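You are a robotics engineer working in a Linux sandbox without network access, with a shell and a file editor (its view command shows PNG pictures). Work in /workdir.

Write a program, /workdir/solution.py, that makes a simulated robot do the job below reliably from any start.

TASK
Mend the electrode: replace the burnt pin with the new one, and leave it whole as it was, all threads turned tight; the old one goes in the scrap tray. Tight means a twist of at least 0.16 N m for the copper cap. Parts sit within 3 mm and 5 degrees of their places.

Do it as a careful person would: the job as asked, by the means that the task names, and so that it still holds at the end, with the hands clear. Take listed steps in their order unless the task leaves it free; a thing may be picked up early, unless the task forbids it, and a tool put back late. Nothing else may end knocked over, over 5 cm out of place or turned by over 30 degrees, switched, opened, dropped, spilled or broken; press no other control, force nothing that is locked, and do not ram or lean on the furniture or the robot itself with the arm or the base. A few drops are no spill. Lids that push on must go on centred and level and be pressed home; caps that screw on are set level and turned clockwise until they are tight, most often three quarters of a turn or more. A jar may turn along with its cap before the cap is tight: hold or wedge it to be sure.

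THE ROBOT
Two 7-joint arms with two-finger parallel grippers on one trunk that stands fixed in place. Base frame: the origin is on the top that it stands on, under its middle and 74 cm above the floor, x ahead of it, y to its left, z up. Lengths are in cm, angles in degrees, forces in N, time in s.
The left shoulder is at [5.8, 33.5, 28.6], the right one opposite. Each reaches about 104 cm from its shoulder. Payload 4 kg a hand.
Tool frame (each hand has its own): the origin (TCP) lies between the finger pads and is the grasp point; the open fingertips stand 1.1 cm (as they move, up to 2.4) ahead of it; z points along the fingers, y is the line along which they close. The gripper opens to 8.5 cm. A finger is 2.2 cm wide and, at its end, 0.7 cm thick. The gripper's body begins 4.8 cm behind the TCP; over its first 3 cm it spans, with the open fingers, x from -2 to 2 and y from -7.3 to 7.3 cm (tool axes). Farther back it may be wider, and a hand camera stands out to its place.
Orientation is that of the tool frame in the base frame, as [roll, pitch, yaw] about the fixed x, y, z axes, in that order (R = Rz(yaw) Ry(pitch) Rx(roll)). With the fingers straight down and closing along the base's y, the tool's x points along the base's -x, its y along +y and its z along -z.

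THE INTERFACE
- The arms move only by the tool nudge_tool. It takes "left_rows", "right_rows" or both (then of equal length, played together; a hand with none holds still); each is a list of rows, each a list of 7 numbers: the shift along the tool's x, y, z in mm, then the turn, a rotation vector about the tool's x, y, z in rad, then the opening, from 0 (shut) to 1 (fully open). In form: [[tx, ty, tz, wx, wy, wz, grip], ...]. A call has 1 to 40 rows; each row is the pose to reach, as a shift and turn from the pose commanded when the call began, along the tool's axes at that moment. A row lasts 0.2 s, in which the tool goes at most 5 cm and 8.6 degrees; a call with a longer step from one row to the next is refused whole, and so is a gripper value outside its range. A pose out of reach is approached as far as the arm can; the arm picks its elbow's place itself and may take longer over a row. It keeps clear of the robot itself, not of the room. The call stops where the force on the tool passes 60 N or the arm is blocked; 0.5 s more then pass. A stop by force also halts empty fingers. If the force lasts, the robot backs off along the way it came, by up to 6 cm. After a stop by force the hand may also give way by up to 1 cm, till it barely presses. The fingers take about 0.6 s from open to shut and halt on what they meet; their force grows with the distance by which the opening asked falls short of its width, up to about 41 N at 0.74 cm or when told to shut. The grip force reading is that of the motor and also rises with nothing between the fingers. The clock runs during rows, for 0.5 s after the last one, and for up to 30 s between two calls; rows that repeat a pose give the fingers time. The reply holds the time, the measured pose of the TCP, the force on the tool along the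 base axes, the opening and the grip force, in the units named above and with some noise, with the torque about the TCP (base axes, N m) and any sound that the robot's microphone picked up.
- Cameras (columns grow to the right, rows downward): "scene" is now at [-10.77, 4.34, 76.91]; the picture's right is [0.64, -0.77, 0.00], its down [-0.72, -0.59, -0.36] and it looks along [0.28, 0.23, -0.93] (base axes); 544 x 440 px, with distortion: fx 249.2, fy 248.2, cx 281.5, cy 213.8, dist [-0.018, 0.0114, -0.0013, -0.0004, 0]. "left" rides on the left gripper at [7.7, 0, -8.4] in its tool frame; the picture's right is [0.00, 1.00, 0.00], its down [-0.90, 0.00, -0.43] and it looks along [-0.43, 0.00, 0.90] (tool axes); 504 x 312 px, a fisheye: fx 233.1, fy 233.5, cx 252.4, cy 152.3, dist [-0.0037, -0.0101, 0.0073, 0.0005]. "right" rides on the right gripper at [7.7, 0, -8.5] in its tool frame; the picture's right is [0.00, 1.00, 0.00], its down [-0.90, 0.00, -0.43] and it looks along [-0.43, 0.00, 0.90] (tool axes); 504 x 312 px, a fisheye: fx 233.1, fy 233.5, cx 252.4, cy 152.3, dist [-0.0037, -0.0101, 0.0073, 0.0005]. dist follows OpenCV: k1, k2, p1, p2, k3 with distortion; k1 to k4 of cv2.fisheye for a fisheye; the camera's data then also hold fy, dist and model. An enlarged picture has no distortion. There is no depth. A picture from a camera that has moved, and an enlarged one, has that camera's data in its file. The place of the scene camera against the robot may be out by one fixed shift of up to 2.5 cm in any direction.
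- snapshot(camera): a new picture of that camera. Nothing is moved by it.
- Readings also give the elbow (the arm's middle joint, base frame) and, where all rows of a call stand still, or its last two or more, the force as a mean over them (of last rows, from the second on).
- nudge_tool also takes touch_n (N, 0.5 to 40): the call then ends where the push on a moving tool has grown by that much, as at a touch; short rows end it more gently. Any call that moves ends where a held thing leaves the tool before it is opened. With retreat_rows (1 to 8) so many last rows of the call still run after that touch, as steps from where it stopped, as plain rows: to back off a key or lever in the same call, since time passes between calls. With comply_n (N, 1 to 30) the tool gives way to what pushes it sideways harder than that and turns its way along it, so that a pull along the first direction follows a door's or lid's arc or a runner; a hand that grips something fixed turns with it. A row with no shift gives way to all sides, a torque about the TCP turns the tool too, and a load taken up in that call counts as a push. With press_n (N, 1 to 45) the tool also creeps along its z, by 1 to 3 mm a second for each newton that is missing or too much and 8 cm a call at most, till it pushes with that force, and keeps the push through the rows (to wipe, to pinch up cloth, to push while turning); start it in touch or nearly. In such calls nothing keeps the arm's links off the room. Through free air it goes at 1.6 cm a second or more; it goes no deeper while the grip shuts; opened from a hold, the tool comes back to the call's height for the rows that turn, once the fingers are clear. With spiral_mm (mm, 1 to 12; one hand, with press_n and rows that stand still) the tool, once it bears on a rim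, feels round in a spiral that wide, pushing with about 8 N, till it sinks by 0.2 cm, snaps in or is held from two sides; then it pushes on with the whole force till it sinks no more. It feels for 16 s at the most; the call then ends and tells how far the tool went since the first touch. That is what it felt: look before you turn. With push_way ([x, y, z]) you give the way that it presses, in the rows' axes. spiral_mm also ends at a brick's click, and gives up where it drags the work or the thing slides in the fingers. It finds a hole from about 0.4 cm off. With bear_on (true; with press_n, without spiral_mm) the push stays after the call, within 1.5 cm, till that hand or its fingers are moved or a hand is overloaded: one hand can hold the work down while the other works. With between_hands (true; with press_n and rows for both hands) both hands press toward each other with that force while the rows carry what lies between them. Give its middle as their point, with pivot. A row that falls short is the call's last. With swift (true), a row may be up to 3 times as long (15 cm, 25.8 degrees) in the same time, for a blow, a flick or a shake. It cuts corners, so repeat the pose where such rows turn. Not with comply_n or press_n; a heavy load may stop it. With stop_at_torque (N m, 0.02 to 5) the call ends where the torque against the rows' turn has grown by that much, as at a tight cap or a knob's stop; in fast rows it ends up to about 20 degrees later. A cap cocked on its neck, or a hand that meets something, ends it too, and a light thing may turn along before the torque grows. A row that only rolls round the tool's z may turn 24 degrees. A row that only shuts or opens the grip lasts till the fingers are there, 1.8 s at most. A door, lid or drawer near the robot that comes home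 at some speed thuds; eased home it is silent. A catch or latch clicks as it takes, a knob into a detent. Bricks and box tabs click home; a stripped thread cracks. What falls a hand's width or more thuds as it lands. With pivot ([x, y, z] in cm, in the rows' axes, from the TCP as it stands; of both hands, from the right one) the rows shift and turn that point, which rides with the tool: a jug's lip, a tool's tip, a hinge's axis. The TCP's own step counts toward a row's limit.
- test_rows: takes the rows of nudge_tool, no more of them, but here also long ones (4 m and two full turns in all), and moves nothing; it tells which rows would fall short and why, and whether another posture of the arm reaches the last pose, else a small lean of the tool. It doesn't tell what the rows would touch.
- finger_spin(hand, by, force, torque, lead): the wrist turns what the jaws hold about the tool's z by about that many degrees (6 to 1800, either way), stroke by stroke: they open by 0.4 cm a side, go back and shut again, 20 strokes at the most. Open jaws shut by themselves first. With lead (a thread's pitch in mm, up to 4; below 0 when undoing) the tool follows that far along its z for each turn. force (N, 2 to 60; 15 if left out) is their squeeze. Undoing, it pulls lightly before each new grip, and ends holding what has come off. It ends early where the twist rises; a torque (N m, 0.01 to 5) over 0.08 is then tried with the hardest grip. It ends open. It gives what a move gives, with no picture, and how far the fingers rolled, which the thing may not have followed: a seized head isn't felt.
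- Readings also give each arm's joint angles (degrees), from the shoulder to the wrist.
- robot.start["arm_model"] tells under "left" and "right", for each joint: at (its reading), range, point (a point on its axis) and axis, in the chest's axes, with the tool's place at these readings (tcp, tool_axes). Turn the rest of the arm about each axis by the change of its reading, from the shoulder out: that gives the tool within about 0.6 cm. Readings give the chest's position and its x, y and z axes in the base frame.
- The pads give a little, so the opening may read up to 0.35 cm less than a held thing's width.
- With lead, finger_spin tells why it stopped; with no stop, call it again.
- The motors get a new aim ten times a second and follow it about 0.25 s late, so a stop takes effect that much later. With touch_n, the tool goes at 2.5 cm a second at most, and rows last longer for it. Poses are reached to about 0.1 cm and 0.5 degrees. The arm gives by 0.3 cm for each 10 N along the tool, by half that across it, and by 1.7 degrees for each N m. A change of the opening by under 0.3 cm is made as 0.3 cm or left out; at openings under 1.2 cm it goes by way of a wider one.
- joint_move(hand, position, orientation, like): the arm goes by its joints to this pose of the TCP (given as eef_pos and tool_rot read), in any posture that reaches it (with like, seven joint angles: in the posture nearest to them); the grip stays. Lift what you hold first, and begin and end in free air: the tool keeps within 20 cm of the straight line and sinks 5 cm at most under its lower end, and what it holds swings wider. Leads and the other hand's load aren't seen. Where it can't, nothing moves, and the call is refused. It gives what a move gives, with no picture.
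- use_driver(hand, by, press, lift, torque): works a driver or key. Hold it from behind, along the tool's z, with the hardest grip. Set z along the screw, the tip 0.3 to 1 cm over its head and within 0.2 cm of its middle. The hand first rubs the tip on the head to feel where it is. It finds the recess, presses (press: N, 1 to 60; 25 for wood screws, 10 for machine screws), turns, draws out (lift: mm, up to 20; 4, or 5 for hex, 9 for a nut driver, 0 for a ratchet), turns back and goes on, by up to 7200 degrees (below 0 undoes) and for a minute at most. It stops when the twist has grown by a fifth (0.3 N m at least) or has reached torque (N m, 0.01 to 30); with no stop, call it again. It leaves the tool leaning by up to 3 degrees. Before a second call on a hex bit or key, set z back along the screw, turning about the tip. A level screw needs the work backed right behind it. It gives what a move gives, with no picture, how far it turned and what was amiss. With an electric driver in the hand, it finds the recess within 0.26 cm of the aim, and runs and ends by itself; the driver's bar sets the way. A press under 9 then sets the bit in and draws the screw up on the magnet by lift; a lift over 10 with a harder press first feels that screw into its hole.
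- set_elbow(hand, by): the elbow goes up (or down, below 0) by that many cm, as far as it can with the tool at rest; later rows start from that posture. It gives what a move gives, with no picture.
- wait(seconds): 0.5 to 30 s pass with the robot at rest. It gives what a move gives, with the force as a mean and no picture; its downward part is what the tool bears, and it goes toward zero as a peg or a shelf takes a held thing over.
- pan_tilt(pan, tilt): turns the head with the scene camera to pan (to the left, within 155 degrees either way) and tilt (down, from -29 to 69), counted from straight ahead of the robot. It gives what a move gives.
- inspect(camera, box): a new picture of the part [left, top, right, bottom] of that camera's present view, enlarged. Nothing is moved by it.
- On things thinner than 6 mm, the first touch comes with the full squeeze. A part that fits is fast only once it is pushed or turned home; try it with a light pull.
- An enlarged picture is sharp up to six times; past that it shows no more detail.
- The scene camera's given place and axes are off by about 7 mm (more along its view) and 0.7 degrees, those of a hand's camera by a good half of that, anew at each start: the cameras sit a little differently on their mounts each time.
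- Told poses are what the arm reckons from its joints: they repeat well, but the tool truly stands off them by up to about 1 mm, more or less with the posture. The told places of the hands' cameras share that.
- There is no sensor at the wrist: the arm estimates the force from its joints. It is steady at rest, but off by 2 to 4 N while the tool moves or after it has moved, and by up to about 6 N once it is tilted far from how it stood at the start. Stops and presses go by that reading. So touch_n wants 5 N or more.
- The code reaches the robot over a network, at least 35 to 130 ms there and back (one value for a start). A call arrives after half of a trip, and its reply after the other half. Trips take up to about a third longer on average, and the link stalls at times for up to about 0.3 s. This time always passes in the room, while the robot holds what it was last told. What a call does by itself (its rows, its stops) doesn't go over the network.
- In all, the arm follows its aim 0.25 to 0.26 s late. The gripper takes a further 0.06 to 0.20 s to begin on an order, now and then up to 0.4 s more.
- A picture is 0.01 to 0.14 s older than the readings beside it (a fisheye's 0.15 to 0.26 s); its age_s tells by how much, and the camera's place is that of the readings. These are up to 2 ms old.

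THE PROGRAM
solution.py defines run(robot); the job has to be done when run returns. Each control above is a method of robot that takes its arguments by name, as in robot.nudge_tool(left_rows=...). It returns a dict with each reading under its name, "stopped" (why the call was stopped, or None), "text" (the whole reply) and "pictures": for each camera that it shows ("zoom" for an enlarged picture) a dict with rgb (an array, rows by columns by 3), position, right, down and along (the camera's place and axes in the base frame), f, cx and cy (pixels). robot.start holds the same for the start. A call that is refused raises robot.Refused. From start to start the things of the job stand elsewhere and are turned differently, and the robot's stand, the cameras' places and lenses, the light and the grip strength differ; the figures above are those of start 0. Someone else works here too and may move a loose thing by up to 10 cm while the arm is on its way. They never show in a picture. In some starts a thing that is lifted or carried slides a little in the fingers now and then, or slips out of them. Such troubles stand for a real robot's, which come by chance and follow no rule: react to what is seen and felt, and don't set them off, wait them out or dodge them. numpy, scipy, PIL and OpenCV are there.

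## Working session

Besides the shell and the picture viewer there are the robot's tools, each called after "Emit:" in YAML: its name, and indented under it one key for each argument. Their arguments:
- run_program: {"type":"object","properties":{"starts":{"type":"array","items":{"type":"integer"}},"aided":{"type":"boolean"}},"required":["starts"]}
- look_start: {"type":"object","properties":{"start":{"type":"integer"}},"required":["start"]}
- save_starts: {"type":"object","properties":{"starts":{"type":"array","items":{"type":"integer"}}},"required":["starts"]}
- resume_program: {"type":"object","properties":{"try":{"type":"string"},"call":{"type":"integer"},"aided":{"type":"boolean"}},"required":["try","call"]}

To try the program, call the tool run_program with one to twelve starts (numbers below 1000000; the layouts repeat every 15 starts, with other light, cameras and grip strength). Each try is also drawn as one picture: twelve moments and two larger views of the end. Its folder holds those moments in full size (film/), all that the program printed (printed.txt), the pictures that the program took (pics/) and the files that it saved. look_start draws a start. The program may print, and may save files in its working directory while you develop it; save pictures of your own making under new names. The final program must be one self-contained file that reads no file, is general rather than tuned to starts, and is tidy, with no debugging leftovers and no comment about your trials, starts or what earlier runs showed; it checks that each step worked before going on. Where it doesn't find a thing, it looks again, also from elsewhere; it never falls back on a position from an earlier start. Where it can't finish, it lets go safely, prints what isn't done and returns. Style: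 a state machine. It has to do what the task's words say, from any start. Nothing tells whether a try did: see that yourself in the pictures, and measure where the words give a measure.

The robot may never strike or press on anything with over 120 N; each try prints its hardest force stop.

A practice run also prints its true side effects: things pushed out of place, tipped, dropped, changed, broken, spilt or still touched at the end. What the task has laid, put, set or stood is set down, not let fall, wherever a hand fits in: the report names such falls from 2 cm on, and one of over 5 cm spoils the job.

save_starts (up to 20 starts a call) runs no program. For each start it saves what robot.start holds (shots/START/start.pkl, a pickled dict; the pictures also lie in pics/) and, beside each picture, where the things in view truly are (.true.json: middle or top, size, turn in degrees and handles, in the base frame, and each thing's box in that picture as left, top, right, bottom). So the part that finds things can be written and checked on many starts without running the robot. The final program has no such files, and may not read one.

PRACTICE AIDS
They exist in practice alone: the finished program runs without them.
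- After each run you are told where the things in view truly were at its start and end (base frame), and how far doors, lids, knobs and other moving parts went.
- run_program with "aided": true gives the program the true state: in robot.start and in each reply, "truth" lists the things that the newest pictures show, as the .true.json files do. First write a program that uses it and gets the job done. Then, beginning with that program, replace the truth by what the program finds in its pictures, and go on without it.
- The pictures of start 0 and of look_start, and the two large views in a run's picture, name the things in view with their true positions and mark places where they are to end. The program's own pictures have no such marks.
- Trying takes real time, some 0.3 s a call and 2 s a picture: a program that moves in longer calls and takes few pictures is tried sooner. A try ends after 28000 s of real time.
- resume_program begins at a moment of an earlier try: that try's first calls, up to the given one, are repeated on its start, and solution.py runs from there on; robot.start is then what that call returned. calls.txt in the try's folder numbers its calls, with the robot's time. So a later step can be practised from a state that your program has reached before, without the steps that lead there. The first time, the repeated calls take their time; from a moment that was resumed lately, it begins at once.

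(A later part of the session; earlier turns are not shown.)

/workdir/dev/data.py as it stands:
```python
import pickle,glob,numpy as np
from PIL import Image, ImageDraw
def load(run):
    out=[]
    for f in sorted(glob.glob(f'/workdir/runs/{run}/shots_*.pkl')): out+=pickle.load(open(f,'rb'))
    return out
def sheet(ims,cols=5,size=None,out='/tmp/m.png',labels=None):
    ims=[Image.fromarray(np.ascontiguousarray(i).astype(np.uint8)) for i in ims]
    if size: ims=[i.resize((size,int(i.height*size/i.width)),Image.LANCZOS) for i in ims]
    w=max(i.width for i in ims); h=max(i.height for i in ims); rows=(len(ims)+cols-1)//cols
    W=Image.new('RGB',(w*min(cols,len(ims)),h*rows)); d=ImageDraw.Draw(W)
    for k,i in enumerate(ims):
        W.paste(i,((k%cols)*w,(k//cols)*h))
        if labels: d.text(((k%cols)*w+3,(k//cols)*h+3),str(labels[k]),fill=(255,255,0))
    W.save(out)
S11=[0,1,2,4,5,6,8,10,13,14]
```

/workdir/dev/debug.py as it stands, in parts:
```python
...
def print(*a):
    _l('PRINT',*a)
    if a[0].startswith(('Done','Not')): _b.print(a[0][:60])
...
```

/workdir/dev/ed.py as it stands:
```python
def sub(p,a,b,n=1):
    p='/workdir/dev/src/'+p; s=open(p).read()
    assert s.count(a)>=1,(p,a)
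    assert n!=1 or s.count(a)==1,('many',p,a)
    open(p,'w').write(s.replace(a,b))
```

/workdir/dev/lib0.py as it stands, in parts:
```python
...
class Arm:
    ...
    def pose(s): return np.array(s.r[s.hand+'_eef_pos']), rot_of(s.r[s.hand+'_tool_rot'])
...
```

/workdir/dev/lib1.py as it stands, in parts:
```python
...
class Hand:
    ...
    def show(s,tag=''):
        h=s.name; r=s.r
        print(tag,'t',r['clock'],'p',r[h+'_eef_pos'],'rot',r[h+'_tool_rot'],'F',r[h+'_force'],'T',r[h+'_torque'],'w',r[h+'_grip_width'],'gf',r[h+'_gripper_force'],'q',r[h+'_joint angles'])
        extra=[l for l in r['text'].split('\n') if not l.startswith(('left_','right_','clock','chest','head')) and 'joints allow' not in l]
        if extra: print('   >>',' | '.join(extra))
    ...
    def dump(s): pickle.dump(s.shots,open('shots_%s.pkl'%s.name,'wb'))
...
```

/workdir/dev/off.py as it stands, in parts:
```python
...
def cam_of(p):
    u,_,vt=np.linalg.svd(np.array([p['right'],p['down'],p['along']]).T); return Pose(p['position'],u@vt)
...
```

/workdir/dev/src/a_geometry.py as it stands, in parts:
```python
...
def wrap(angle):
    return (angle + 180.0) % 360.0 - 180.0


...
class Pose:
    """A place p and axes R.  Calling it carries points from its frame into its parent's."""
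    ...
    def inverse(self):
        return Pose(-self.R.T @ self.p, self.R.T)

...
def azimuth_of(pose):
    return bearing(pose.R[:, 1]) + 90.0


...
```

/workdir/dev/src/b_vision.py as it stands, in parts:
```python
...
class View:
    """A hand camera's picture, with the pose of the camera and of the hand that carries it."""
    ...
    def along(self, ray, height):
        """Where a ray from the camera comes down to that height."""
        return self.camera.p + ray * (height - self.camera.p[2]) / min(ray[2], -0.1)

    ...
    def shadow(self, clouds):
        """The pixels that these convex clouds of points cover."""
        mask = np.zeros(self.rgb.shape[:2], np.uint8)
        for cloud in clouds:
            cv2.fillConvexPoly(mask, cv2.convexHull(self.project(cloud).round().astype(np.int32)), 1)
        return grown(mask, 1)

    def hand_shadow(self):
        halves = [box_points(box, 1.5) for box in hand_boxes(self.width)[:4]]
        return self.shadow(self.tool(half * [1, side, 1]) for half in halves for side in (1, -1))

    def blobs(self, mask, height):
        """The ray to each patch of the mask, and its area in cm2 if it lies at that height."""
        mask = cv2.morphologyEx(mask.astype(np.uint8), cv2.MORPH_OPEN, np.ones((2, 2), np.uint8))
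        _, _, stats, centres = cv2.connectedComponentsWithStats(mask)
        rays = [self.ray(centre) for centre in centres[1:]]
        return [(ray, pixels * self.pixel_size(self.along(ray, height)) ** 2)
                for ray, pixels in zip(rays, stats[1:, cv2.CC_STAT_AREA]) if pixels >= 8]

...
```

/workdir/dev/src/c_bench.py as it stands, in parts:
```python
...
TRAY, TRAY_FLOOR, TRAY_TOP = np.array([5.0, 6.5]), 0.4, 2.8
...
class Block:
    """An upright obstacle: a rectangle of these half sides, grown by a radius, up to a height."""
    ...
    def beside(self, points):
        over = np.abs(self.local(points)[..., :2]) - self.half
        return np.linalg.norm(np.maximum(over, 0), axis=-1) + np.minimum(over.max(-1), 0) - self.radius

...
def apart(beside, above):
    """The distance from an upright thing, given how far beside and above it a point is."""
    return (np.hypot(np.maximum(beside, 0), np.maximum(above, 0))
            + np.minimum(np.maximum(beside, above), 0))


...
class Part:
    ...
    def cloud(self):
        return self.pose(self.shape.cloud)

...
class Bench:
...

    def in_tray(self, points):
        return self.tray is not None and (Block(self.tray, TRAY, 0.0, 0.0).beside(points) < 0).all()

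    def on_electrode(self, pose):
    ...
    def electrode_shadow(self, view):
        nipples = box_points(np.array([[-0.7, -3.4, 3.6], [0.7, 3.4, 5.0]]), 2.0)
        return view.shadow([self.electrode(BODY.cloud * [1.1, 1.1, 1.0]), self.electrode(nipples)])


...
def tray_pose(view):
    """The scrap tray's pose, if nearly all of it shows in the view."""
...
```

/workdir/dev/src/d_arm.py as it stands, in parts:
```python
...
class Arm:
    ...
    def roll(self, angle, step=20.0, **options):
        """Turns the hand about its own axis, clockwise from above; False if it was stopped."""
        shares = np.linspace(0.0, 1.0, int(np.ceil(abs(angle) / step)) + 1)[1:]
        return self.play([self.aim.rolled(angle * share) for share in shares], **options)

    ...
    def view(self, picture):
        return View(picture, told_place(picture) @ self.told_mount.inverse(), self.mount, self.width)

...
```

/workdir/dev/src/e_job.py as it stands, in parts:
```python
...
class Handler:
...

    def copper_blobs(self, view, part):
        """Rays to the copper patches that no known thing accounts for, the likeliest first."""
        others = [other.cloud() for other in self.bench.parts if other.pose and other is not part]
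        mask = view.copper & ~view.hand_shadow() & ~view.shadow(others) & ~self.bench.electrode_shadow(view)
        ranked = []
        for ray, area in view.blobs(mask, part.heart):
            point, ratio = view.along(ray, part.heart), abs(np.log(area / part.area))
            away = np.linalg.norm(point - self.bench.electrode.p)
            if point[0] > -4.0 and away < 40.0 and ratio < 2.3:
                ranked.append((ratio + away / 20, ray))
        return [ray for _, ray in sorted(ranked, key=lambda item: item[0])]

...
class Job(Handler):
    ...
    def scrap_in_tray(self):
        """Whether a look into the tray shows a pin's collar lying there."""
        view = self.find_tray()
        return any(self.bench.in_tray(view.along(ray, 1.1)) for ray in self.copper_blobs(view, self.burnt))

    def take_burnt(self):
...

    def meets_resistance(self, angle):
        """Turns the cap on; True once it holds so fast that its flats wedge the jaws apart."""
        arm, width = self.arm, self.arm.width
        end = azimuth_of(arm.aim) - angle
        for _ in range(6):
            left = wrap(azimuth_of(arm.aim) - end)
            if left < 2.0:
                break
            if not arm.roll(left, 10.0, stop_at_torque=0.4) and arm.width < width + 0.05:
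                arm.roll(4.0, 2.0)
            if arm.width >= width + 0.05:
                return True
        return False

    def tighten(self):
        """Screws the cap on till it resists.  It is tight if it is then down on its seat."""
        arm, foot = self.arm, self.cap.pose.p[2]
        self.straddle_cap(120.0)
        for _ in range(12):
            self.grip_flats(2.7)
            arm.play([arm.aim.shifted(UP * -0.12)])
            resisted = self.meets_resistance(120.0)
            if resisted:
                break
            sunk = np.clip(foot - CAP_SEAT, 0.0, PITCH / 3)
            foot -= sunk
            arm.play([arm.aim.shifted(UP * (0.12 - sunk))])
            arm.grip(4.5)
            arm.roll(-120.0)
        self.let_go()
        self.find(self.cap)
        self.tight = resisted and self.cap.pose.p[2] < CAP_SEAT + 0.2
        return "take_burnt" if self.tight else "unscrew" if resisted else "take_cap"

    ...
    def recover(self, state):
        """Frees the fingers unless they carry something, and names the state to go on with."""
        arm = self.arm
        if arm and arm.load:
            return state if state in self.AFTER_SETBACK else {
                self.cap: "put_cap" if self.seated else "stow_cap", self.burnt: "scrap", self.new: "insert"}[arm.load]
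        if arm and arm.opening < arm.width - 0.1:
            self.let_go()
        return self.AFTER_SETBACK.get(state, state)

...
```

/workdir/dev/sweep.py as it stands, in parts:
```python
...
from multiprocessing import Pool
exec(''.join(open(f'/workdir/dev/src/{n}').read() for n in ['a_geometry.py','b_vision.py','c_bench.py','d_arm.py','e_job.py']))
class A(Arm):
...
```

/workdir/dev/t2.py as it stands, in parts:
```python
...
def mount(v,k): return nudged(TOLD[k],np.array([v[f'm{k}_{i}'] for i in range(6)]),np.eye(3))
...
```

View /tmp/m.png

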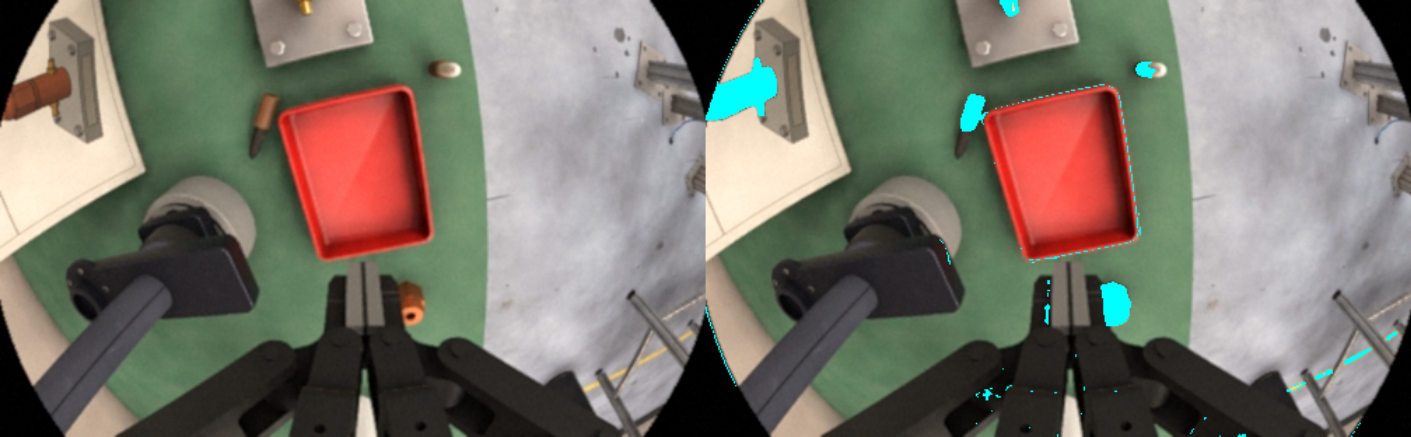

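```bash
cd /workdir/dev && ls ../runs/036_start9/pics/ | grep -E "^1[6-9].*right.png" | tr '\n' ' '; python - <<'EOF'
from off import *
import json
f=sorted(glob.glob('../runs/036_start9/pics/1[6-9]*_right.png'))[0][:-4]
d=json.load(open(f+'.json')); d['rgb']=cv2.imread(f+'.png')[...,::-1]
v=View(d,Pose(),cam_of(d),2.48)
im=np.ascontiguousarray(d['rgb']).copy(); m=im.copy(); m[v.copper]=(0,255,255)
cv2.imwrite('/tmp/m.png',cv2.resize(np.hstack([im,m])[...,::-1],None,fx=1.4,fy=1.4))
for ray,a in v.blobs(v.copper,1.35): print(v.along(ray,1.1).round(1),round(a,2))
EOF
```

```text
176_right.png 179_right.png [10.9 -1.8  1.1] 0.24
[10.8  4.1  1.1] 1.9
[16.  21.4  1.1] 25.11
[ 17.9 -11.4   1.1] 7.87
[ 19.2 -13.1   1.1] 1.01
[20.7 26.2  1.1] 3.72
[22.1 -1.5  1.1] 0.87
[23.6  9.8  1.1] 1.95
[25.5 10.8  1.1] 0.37
[29.4 -3.3  1.1] 2.57
[29.5  9.9  1.1] 2.58
[32.4 46.6  1.1] 1.05
[ 35.5 -51.5   1.1] 1.01
[30.5 -3.   1.1] 0.68
[35.2 49.   1.1] 0.71
[32.3 11.4  1.1] 0.86
[34.2 -4.9  1.1] 0.5
[33.8 10.7  1.1] 0.45
[34.3 -3.9  1.1] 0.27
[34.9 12.5  1.1] 0.43
[36.5 12.4  1.1] 2.4
[36.7 -2.7  1.1] 1.79
[ 46.4 -51.8   1.1] 0.73
[37.  -5.6  1.1] 0.64
[ 40.2 -14.6   1.1] 0.5
[ 40.3 -12.7   1.1] 1.0
[45.3 -5.7  1.1] 26.08
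[39.9 12.9  1.1] 1.77
[40.3 23.3  1.1] 0.39
[ 52.4 -51.9   1.1] 4.51
[39.6 -7.4  1.1] 0.54
[40.5 -6.4  1.1] 0.39
[ 41.8 -14.3   1.1] 0.3
[41.2 -7.8  1.1] 0.33
[41.6 15.2  1.1] 0.32
[ 43.6 -18.9   1.1] 0.34
[ 42.8 -13.2   1.1] 0.34
[43.6 11.8  1.1] 0.51
[44.5 15.   1.1] 1.09
[45.2 16.7  1.1] 1.01
[ 63.4 -51.5   1.1] 8.6
[ 50.2 -22.6   1.1] 1.76
[46.6 13.8  1.1] 2.97
[51.1 34.3  1.1] 0.96
[ 55.4 -26.5   1.1] 0.88
[50.9 19.7  1.1] 0.41
[51.  14.6  1.1] 0.62
[ 60.4 -33.9   1.1] 0.76
[ 61.  -31.    1.1] 1.16
[ 54.1 -10.9   1.1] 0.69
[57.6 28.1  1.1] 1.03
[54.6 -6.1  1.1] 0.63
[ 65.2 -35.3   1.1] 1.74
[59.9 28.   1.1] 1.16
[56.5 -8.6  1.1] 0.45
[56.4 -4.7  1.1] 0.44
[78.5 67.   1.1] 1.42
[58.  -5.7  1.1] 1.39
[ 61.  -11.5   1.1] 2.84
[ 81.  -53.1   1.1] 1.31
[61.5 -7.4  1.1] 0.65
[60.9 -4.7  1.1] 1.01
[ 85.4 -59.2   1.1] 2.82
[ 72.8 -35.8   1.1] 1.02
```

View /tmp/m.png

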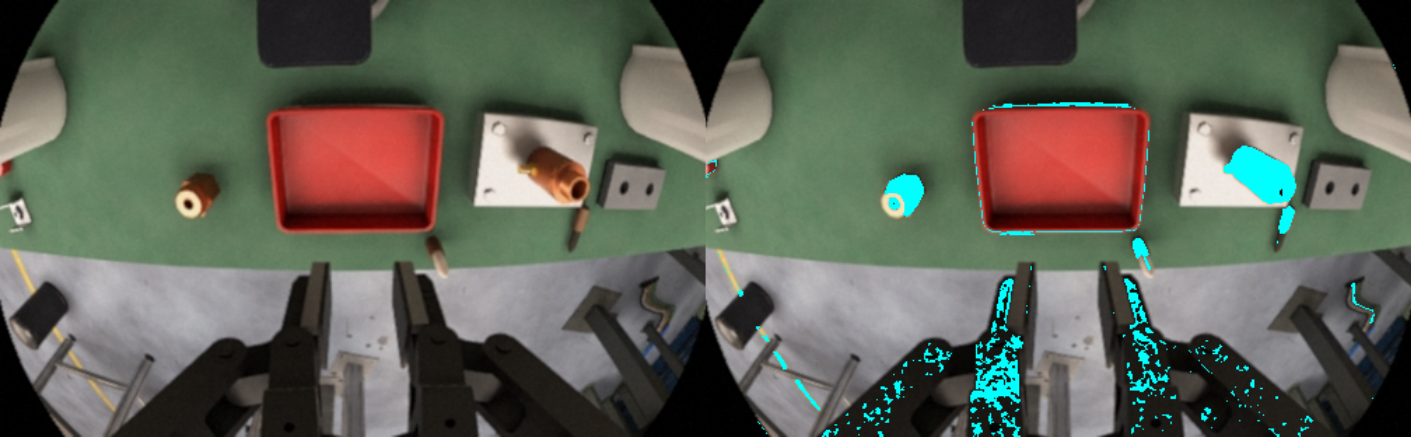

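```bash
cd /workdir/dev && cat > intray.py <<'EOF'
from off import *
import json,sys,re,multiprocessing as mp
def one(f):
    d=json.load(open(f[:-4]+'.json')); d['rgb']=cv2.imread(f)[...,::-1]
    cam=cam_of(d); mount=Pose([7.7,0,-8.45],np.array([[0,1,0],[-.903,0,-.43],[-.43,0,.903]]).T)
    v=View(d,cam@mount.inverse(),mount,3.0)
    if v.red.sum()<1500: return []
    t=tray_pose(v)
    if t is None: return []
    out=[]
    for ray,a in v.blobs(v.copper&~v.hand_shadow(),1.35):
        p=v.along(ray,1.1); m=-Block(t,TRAY,0,0).beside(p)
        if m>-0.3 and a>0.2: out.append((f[8:],round(float(m),2),round(float(a),2)))
    return out
fs=[f for f in glob.glob('../runs/0[23]*/pics/*[th].png') if re.search('(left|right).png',f) and '/000_' not in f]
print(len(fs))
with mp.Pool(8) as P: R=sum(P.map(one,fs),[])
pickle.dump(R,open('intray.pkl','wb'))
A=np.array([r[1:] for r in R])
print(np.histogram2d(A[:,0],A[:,1],[[-.3,0,.3,.6,.9,1.2,1.6,2.5,6],[0.2,0.5,1,1.5,2,3,5,8,100]])[0].astype(int))
for r in sorted(R,key=lambda r:r[1]):
    if 0.3<r[1]<1.6 or (r[1]>=1.6 and r[2]<1.5): print(r)
EOF
nproc; timeout 550 python intray.py | head -70
```

```text
2
2011
[[ 52  12   8   1   6   2   6   1]
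 [ 45   6   2   4   2   2   1   0]
 [ 25   0   0   0   0   0   1   0]
 [  0   0   0   0   0   0   0   2]
 [  0   0   0   0   0   0   1   0]
 [  0   1   0   0   0   0   0   0]
 [  0   0   0   0   0   0   0   1]
 [ 15   6   1   0   2 129  20  10]]
('032_start38/pics/030_right.png', 0.31, 0.3)
('025_start17/pics/403_left.png', 0.31, 0.34)
('031_start31/pics/026_right.png', 0.32, 0.37)
('033_start11/pics/027_right.png', 0.32, 0.35)
('032_start38/pics/010_right.png', 0.34, 0.46)
('025_start17/pics/119_right.png', 0.34, 0.39)
('036_start9/pics/010_right.png', 0.35, 0.27)
('029_start1/pics/027_right.png', 0.35, 0.3)
('036_start9/pics/010_right.png', 0.38, 0.22)
('025_start17/pics/335_left.png', 0.43, 0.23)
('025_start17/pics/369_left.png', 0.43, 0.28)
('025_start17/pics/300_left.png', 0.43, 0.2)
('025_start17/pics/282_left.png', 0.43, 0.4)
('031_start33/pics/027_right.png', 0.43, 0.23)
('025_start17/pics/369_left.png', 0.44, 0.25)
('025_start17/pics/265_left.png', 0.45, 0.23)
('025_start17/pics/229_left.png', 0.45, 0.28)
('025_start17/pics/352_left.png', 0.45, 0.3)
('036_start13/pics/033_left.png', 0.46, 0.2)
('032_start41/pics/136_right.png', 0.47, 6.3)
('025_start17/pics/247_left.png', 0.48, 0.25)
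('025_start17/pics/352_left.png', 0.48, 0.21)
('025_start17/pics/265_left.png', 0.5, 0.26)
('025_start17/pics/369_left.png', 0.5, 0.27)
('036_start9/pics/149_right.png', 0.53, 0.22)
('036_start0/pics/179_right.png', 0.71, 26.94)
('029_start5/pics/240_right.png', 0.87, 27.19)
('025_start16/pics/133_right.png', 1.16, 6.15)
('033_start8/pics/241_right.png', 1.51, 0.56)
('025_start17/pics/395_right.png', 3.09, 0.21)
('029_start7/pics/305_right.png', 3.25, 0.46)
('024_start7/pics/203_right.png', 3.46, 0.41)
('025_start17/pics/274_right.png', 3.52, 0.21)
('024_start11/pics/318_right.png', 3.57, 0.28)
('029_start7/pics/557_right.png', 3.57, 0.62)
('031_start33/pics/279_right.png', 3.6, 0.21)
('036_start0/pics/203_right.png', 3.71, 0.52)
('032_start44/pics/286_left.png', 3.8, 1.06)
('036_start0/pics/280_left.png', 3.81, 0.59)
('036_start0/pics/256_left.png', 3.83, 0.82)
('029_start7/pics/276_right.png', 3.86, 0.33)
('036_start0/pics/268_right.png', 3.86, 0.78)
('032_start44/pics/290_left.png', 3.88, 0.8)
('025_start15/pics/162_right.png', 3.98, 0.22)
('031_start30/pics/286_right.png', 4.02, 0.2)
('025_start20/pics/148_right.png', 4.13, 0.22)
('032_start43/pics/287_left.png', 4.25, 0.22)
('036_start0/pics/193_right.png', 4.27, 0.43)
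('025_start20/pics/180_right.png', 4.42, 0.36)
('032_start43/pics/283_left.png', 4.47, 0.2)
('025_start15/pics/321_right.png', 4.5, 0.44)
```

```bash
cd /workdir/dev && python - <<'EOF'
from ed import sub
J='e_job.py'
sub(J,'''    def meets_resistance(self, angle):
        """Turns the cap on; True once it holds so fast that its flats wedge the jaws apart."""
        arm, width = self.arm, self.arm.width
        end = azimuth_of(arm.aim) - angle
        for _ in range(6):
            left = wrap(azimuth_of(arm.aim) - end)
            if left < 2.0:
                break
            if not arm.roll(left, 10.0, stop_at_torque=0.4) and arm.width < width + 0.05:
                arm.roll(4.0, 2.0)
            if arm.width >= width + 0.05:
                return True
        return False
''','''    def meets_resistance(self, angle, flats):
        """Turns the cap on; True once it holds so fast that its corners wedge the jaws apart.

        Against a squeeze of about 18 N that takes 0.3 N m, well over the twist that is asked.
        """
        arm, wedged = self.arm, flats + 0.05
        end = azimuth_of(arm.aim) - angle
        for _ in range(6):
            left = wrap(azimuth_of(arm.aim) - end)
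            if left < 2.0 or arm.width >= wedged:
                break
            if not arm.roll(left, 10.0, stop_at_torque=0.4) and arm.width < wedged:
                arm.roll(4.0, 2.0)
        return arm.width >= wedged
''')
sub(J,'''        arm, foot = self.arm, self.cap.pose.p[2]
''','''        arm, foot, flats = self.arm, self.cap.pose.p[2], np.inf
''')
sub(J,'''            resisted = self.meets_resistance(120.0)
''','''            flats = min(flats, arm.width)
            resisted = self.meets_resistance(120.0, flats)
''')
sub(J,'''    def copper_blobs(self, view, part):
        """Rays to the copper patches that no known thing accounts for, the likeliest first."""
        others = [other.cloud() for other in self.bench.parts if other.pose and other is not part]
        mask = view.copper & ~view.hand_shadow() & ~view.shadow(others) & ~self.bench.electrode_shadow(view)
        ranked = []
        for ray, area in view.blobs(mask, part.heart):
            point, ratio = view.along(ray, part.heart), abs(np.log(area / part.area))
            away = np.linalg.norm(point - self.bench.electrode.p)
            if point[0] > -4.0 and away < 40.0 and ratio < 2.3:
                ranked.append((ratio + away / 20, ray))
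''','''    def copper_blobs(self, view, part, least=0.1):
        """Rays to the copper patches that no known thing accounts for, the likeliest first.

        least is the share of the part's own copper that such a patch must show.
        """
        others = [other.cloud() for other in self.bench.parts if other.pose and other is not part]
        known = view.hand_shadow() | view.shadow(others) | self.bench.electrode_shadow(view)
        ranked = []
        for ray, area in view.blobs(view.copper & ~known, part.heart):
            point, share = view.along(ray, part.heart), area / part.area
            away = np.linalg.norm(point - self.bench.electrode.p)
            if point[0] > -4.0 and away < 40.0 and least < share < 10.0:
                ranked.append((abs(np.log(share)) + away / 20, ray))
''')
sub(J,'''        return any(self.bench.in_tray(view.along(ray, 1.1)) for ray in self.copper_blobs(view, self.burnt))
''','''        rays = self.copper_blobs(view, self.burnt, 0.6)
        return any(self.bench.in_tray(view.along(ray, 1.1), 0.7) for ray in rays)
''')
sub('c_bench.py','''    def in_tray(self, points):
        return self.tray is not None and (Block(self.tray, TRAY, 0.0, 0.0).beside(points) < 0).all()
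''','''    def in_tray(self, point, margin=0.0):
        return self.tray is not None and Block(self.tray, TRAY, 0.0, 0.0).beside(point) < -margin
''')
sub(J,'''            return state if state in self.AFTER_SETBACK else {
                self.cap: "put_cap" if self.seated else "stow_cap", self.burnt: "scrap", self.new: "insert"}[arm.load]
''','''            if arm.load is self.cap:
                return "put_cap" if self.seated else "stow_cap"
            return "insert" if arm.load is self.new else "scrap"
''')
EOF
grep -n "in_tray" src/*.py; sed -n '/^class Job/,/def survey/p' src/e_job.py; grep -n "seated" src/e_job.py
```

```text
src/c_bench.py:206:        if self.in_tray(point):
src/c_bench.py:210:    def in_tray(self, point, margin=0.0):
src/e_job.py:550:    def scrap_in_tray(self):
src/e_job.py:554:        return any(self.bench.in_tray(view.along(ray, 1.1), 0.7) for ray in rays)
src/e_job.py:558:        if self.burnt.pose is None and self.scrap_in_tray():
class Job(Handler):
    """Each state is a method that does one step and returns the name of the next state.

    A state that meets a setback is followed by the one that AFTER_SETBACK names, if the hand is
    empty, or else by itself; the states that take a part all begin by looking where it is.
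    """

    AFTER_SETBACK = {"stow_cap": "unscrew", "scrap": "take_burnt", "insert": "take_new",
                     "put_cap": "take_cap", "tighten": "take_cap"}
    MAX_VISITS = 12

    def __init__(self, robot):
        super().__init__(robot)
        self.cap_yaw = None
        self.scrapped = self.seated = self.tight = False

    def survey(self):
210:        """Whether the part sits on the electrode, seated or not; its pose is then made exact."""
422:        self.scrapped = self.seated = self.tight = False
590:        self.seated = self.bench.on_electrode(pose) and pose.p[2] < PIN_SEAT + 0.3 and pose.tilt < 5
591:        if self.seated:
696:                return "put_cap" if self.seated else "stow_cap"
714:                 "the new pin is not in the electrode": self.seated,
```

```bash
cd /workdir/dev && cp -r src bak/v5 && for f in src/[a-e]_*.py; do awk -v f=$(basename $f) 'length>100{print f":"FNR":"$0}' $f; done
```

```text
a_geometry.py:151:                points = points[self.faces(index - 1, points, eye) != self.faces(index, points, eye)]
a_geometry.py:162:                pieces.append(segment(out * r0 + UP * z0, out * r1 + UP * z1, 2 + int(4 * (z1 - z0))))
a_geometry.py:168:                    pieces.append(segment(end + UP * height, 0.7 * end + 0.3 * other + UP * height, 3))
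b_vision.py:68:            cv2.fillConvexPoly(mask, cv2.convexHull(self.project(cloud).round().astype(np.int32)), 1)
b_vision.py:134:        colours = sum(sample(self.view.rgb, across + self.ways[:, None] * k) for k in (-2, 0, 2)) / 3
b_vision.py:163:            slopes.append(((moved - outline.pixels[:, None]) * outline.normals[:, None]).sum(2) * 1e3)
b_vision.py:190:        scores[max(0, which - 1):which + 2, np.linalg.norm(shifts - shifts[where], axis=1) < 0.12] = -9
c_bench.py:21:        return np.linalg.norm(np.maximum(over, 0), axis=-1) + np.minimum(over.max(-1), 0) - self.radius
c_bench.py:77:        """The ways it can rest, each as its turns and their coarseness: standing, lying, propped."""
c_bench.py:86:        """The ways it can sit on the electrode, as turns, shifts from its seat and their coarseness."""
c_bench.py:87:        yield self.spins(), lattice(span(0.18, 0.06), span(0.18, 0.06), np.arange(-0.12, 2.2, 0.06)), 2.0
c_bench.py:194:        return sample(self.clearance, (points[:, 1::-1] - self.CELLS[0, 0, 1::-1]) / self.STEP) - 0.2
c_bench.py:218:        room = np.min([self.depth(self.bare), *(block.beside(self.CELLS) for block in self.blocks(but))], 0)
c_bench.py:223:                (np.linalg.norm(self.CELLS, axis=2), 17.0, 0.3), (-np.abs(self.CELLS[..., 1]), -28.0, 1.0),
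d_arm.py:68:        count = max(np.linalg.norm(goal.p - start.p) / step, (abs(spin) + np.linalg.norm(swing)) / sweep)
d_arm.py:74:        """An upright pose between the two that keeps clear of the arm's own base and of the mast."""
d_arm.py:83:        return {self.name + "_rows": [[*(10 * step.p).tolist(), *np.radians(turn_of(step.R)).tolist(),
d_arm.py:110:        if self.load and (self.width < 0.5 * self.load.width or "left the tool" in self.reply["text"]):
d_arm.py:164:        like = [self.side * bearing(goal.p - self.base), 20, 0, 90, 0, 70, self.side * self.twist(goal)]
d_arm.py:168:                                               orientation=turned.tolist(), like=[float(v) for v in like])
d_arm.py:180:        return View(picture, told_place(picture) @ self.told_mount.inverse(), self.mount, self.width)
d_arm.py:192:        return self.view(self.robot.inspect(camera=self.name, box=box.ravel().tolist())["pictures"]["zoom"])
d_arm.py:198:            pictures = [self.zoom(self.tool([0.5, side * 4.5, -0.7]), 2.7).picture for side in (1, -1)]
e_job.py:5:# One way to do a step.  make() gives the tool's pose from what is known by then; the hand needs room
e_job.py:6:# there at that opening, and comes down from rise cm higher; then: further poses that it must manage.
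e_job.py:39:        self.cap, self.burnt, self.new = Cap("copper cap"), Pin("burnt pin", False), Pin("new pin", True)
e_job.py:46:            for idle in [self.arm] if self.arm else [other for other in self.arms if other is not arm]:
e_job.py:70:                poses = way[:1] + [pose for leg in pairwise(way) for pose in arm.path(*leg, 2.0, 12.0)]
e_job.py:182:        tops = {top for z in (1.0, PLATE_TOP + 1.0) for top in self.bench.supports(view.along(ray, z))}
e_job.py:261:        """The tool pose for a grip, moved aside; the azimuth counts from the part's own direction."""
e_job.py:276:        """The ways to take the part.  A fallen one is best taken aslant, so that it can be stood up.
e_job.py:284:            azimuths, asides = range(0, 360, 30), lattice([-0.6, 0.0, 0.6], [-0.35, 0.0, 0.35], raised)
e_job.py:289:            later = min(16.0, *(more + lean_cost(slant - tilt) for tilt, more in part.rests.items()))
e_job.py:360:                yield Option(total, partial(self.put_pose, point, azimuth, tilt), self.arm.width + 1.5, rise)
e_job.py:389:        """Puts the load on a free spot: standing if it can, else with its top toward the open front."""
e_job.py:391:        tilts = {slant_of(arm.grasp) - arm.lean_taken: 16.0, **({} if self.makeshift else part.rests)}
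e_job.py:395:                options.append(option._replace(cost=option.cost + 4.0 * lies(pose) * (1.0 - pose.axis[0])))
e_job.py:427:            if self.hover(np.array([21.0, y, 0.0]), azimuth, 26.0) and self.spot_electrode(self.glance()):
e_job.py:445:                pose, share = fit([close], WHOLE, [Pose(point * [1, 1, 0])], shifts, [0.5, 0.5, 0, 0, 0, 0])
e_job.py:483:        cap.pose = Pose(self.bench.electrode.p + UP * cap.pose.p[2], turn(UP * bearing(cap.pose.R[:, 0])))
e_job.py:575:                   for option in self.puts(tray([0.0, along, TRAY_FLOOR]), tilts, 5.0, abs(along) / 6)]
e_job.py:608:            arm.play([arm.aim] * 2, press_n=10.0, spiral_mm=spiral, push_way=(arm.aim.R.T @ -UP).tolist())
```

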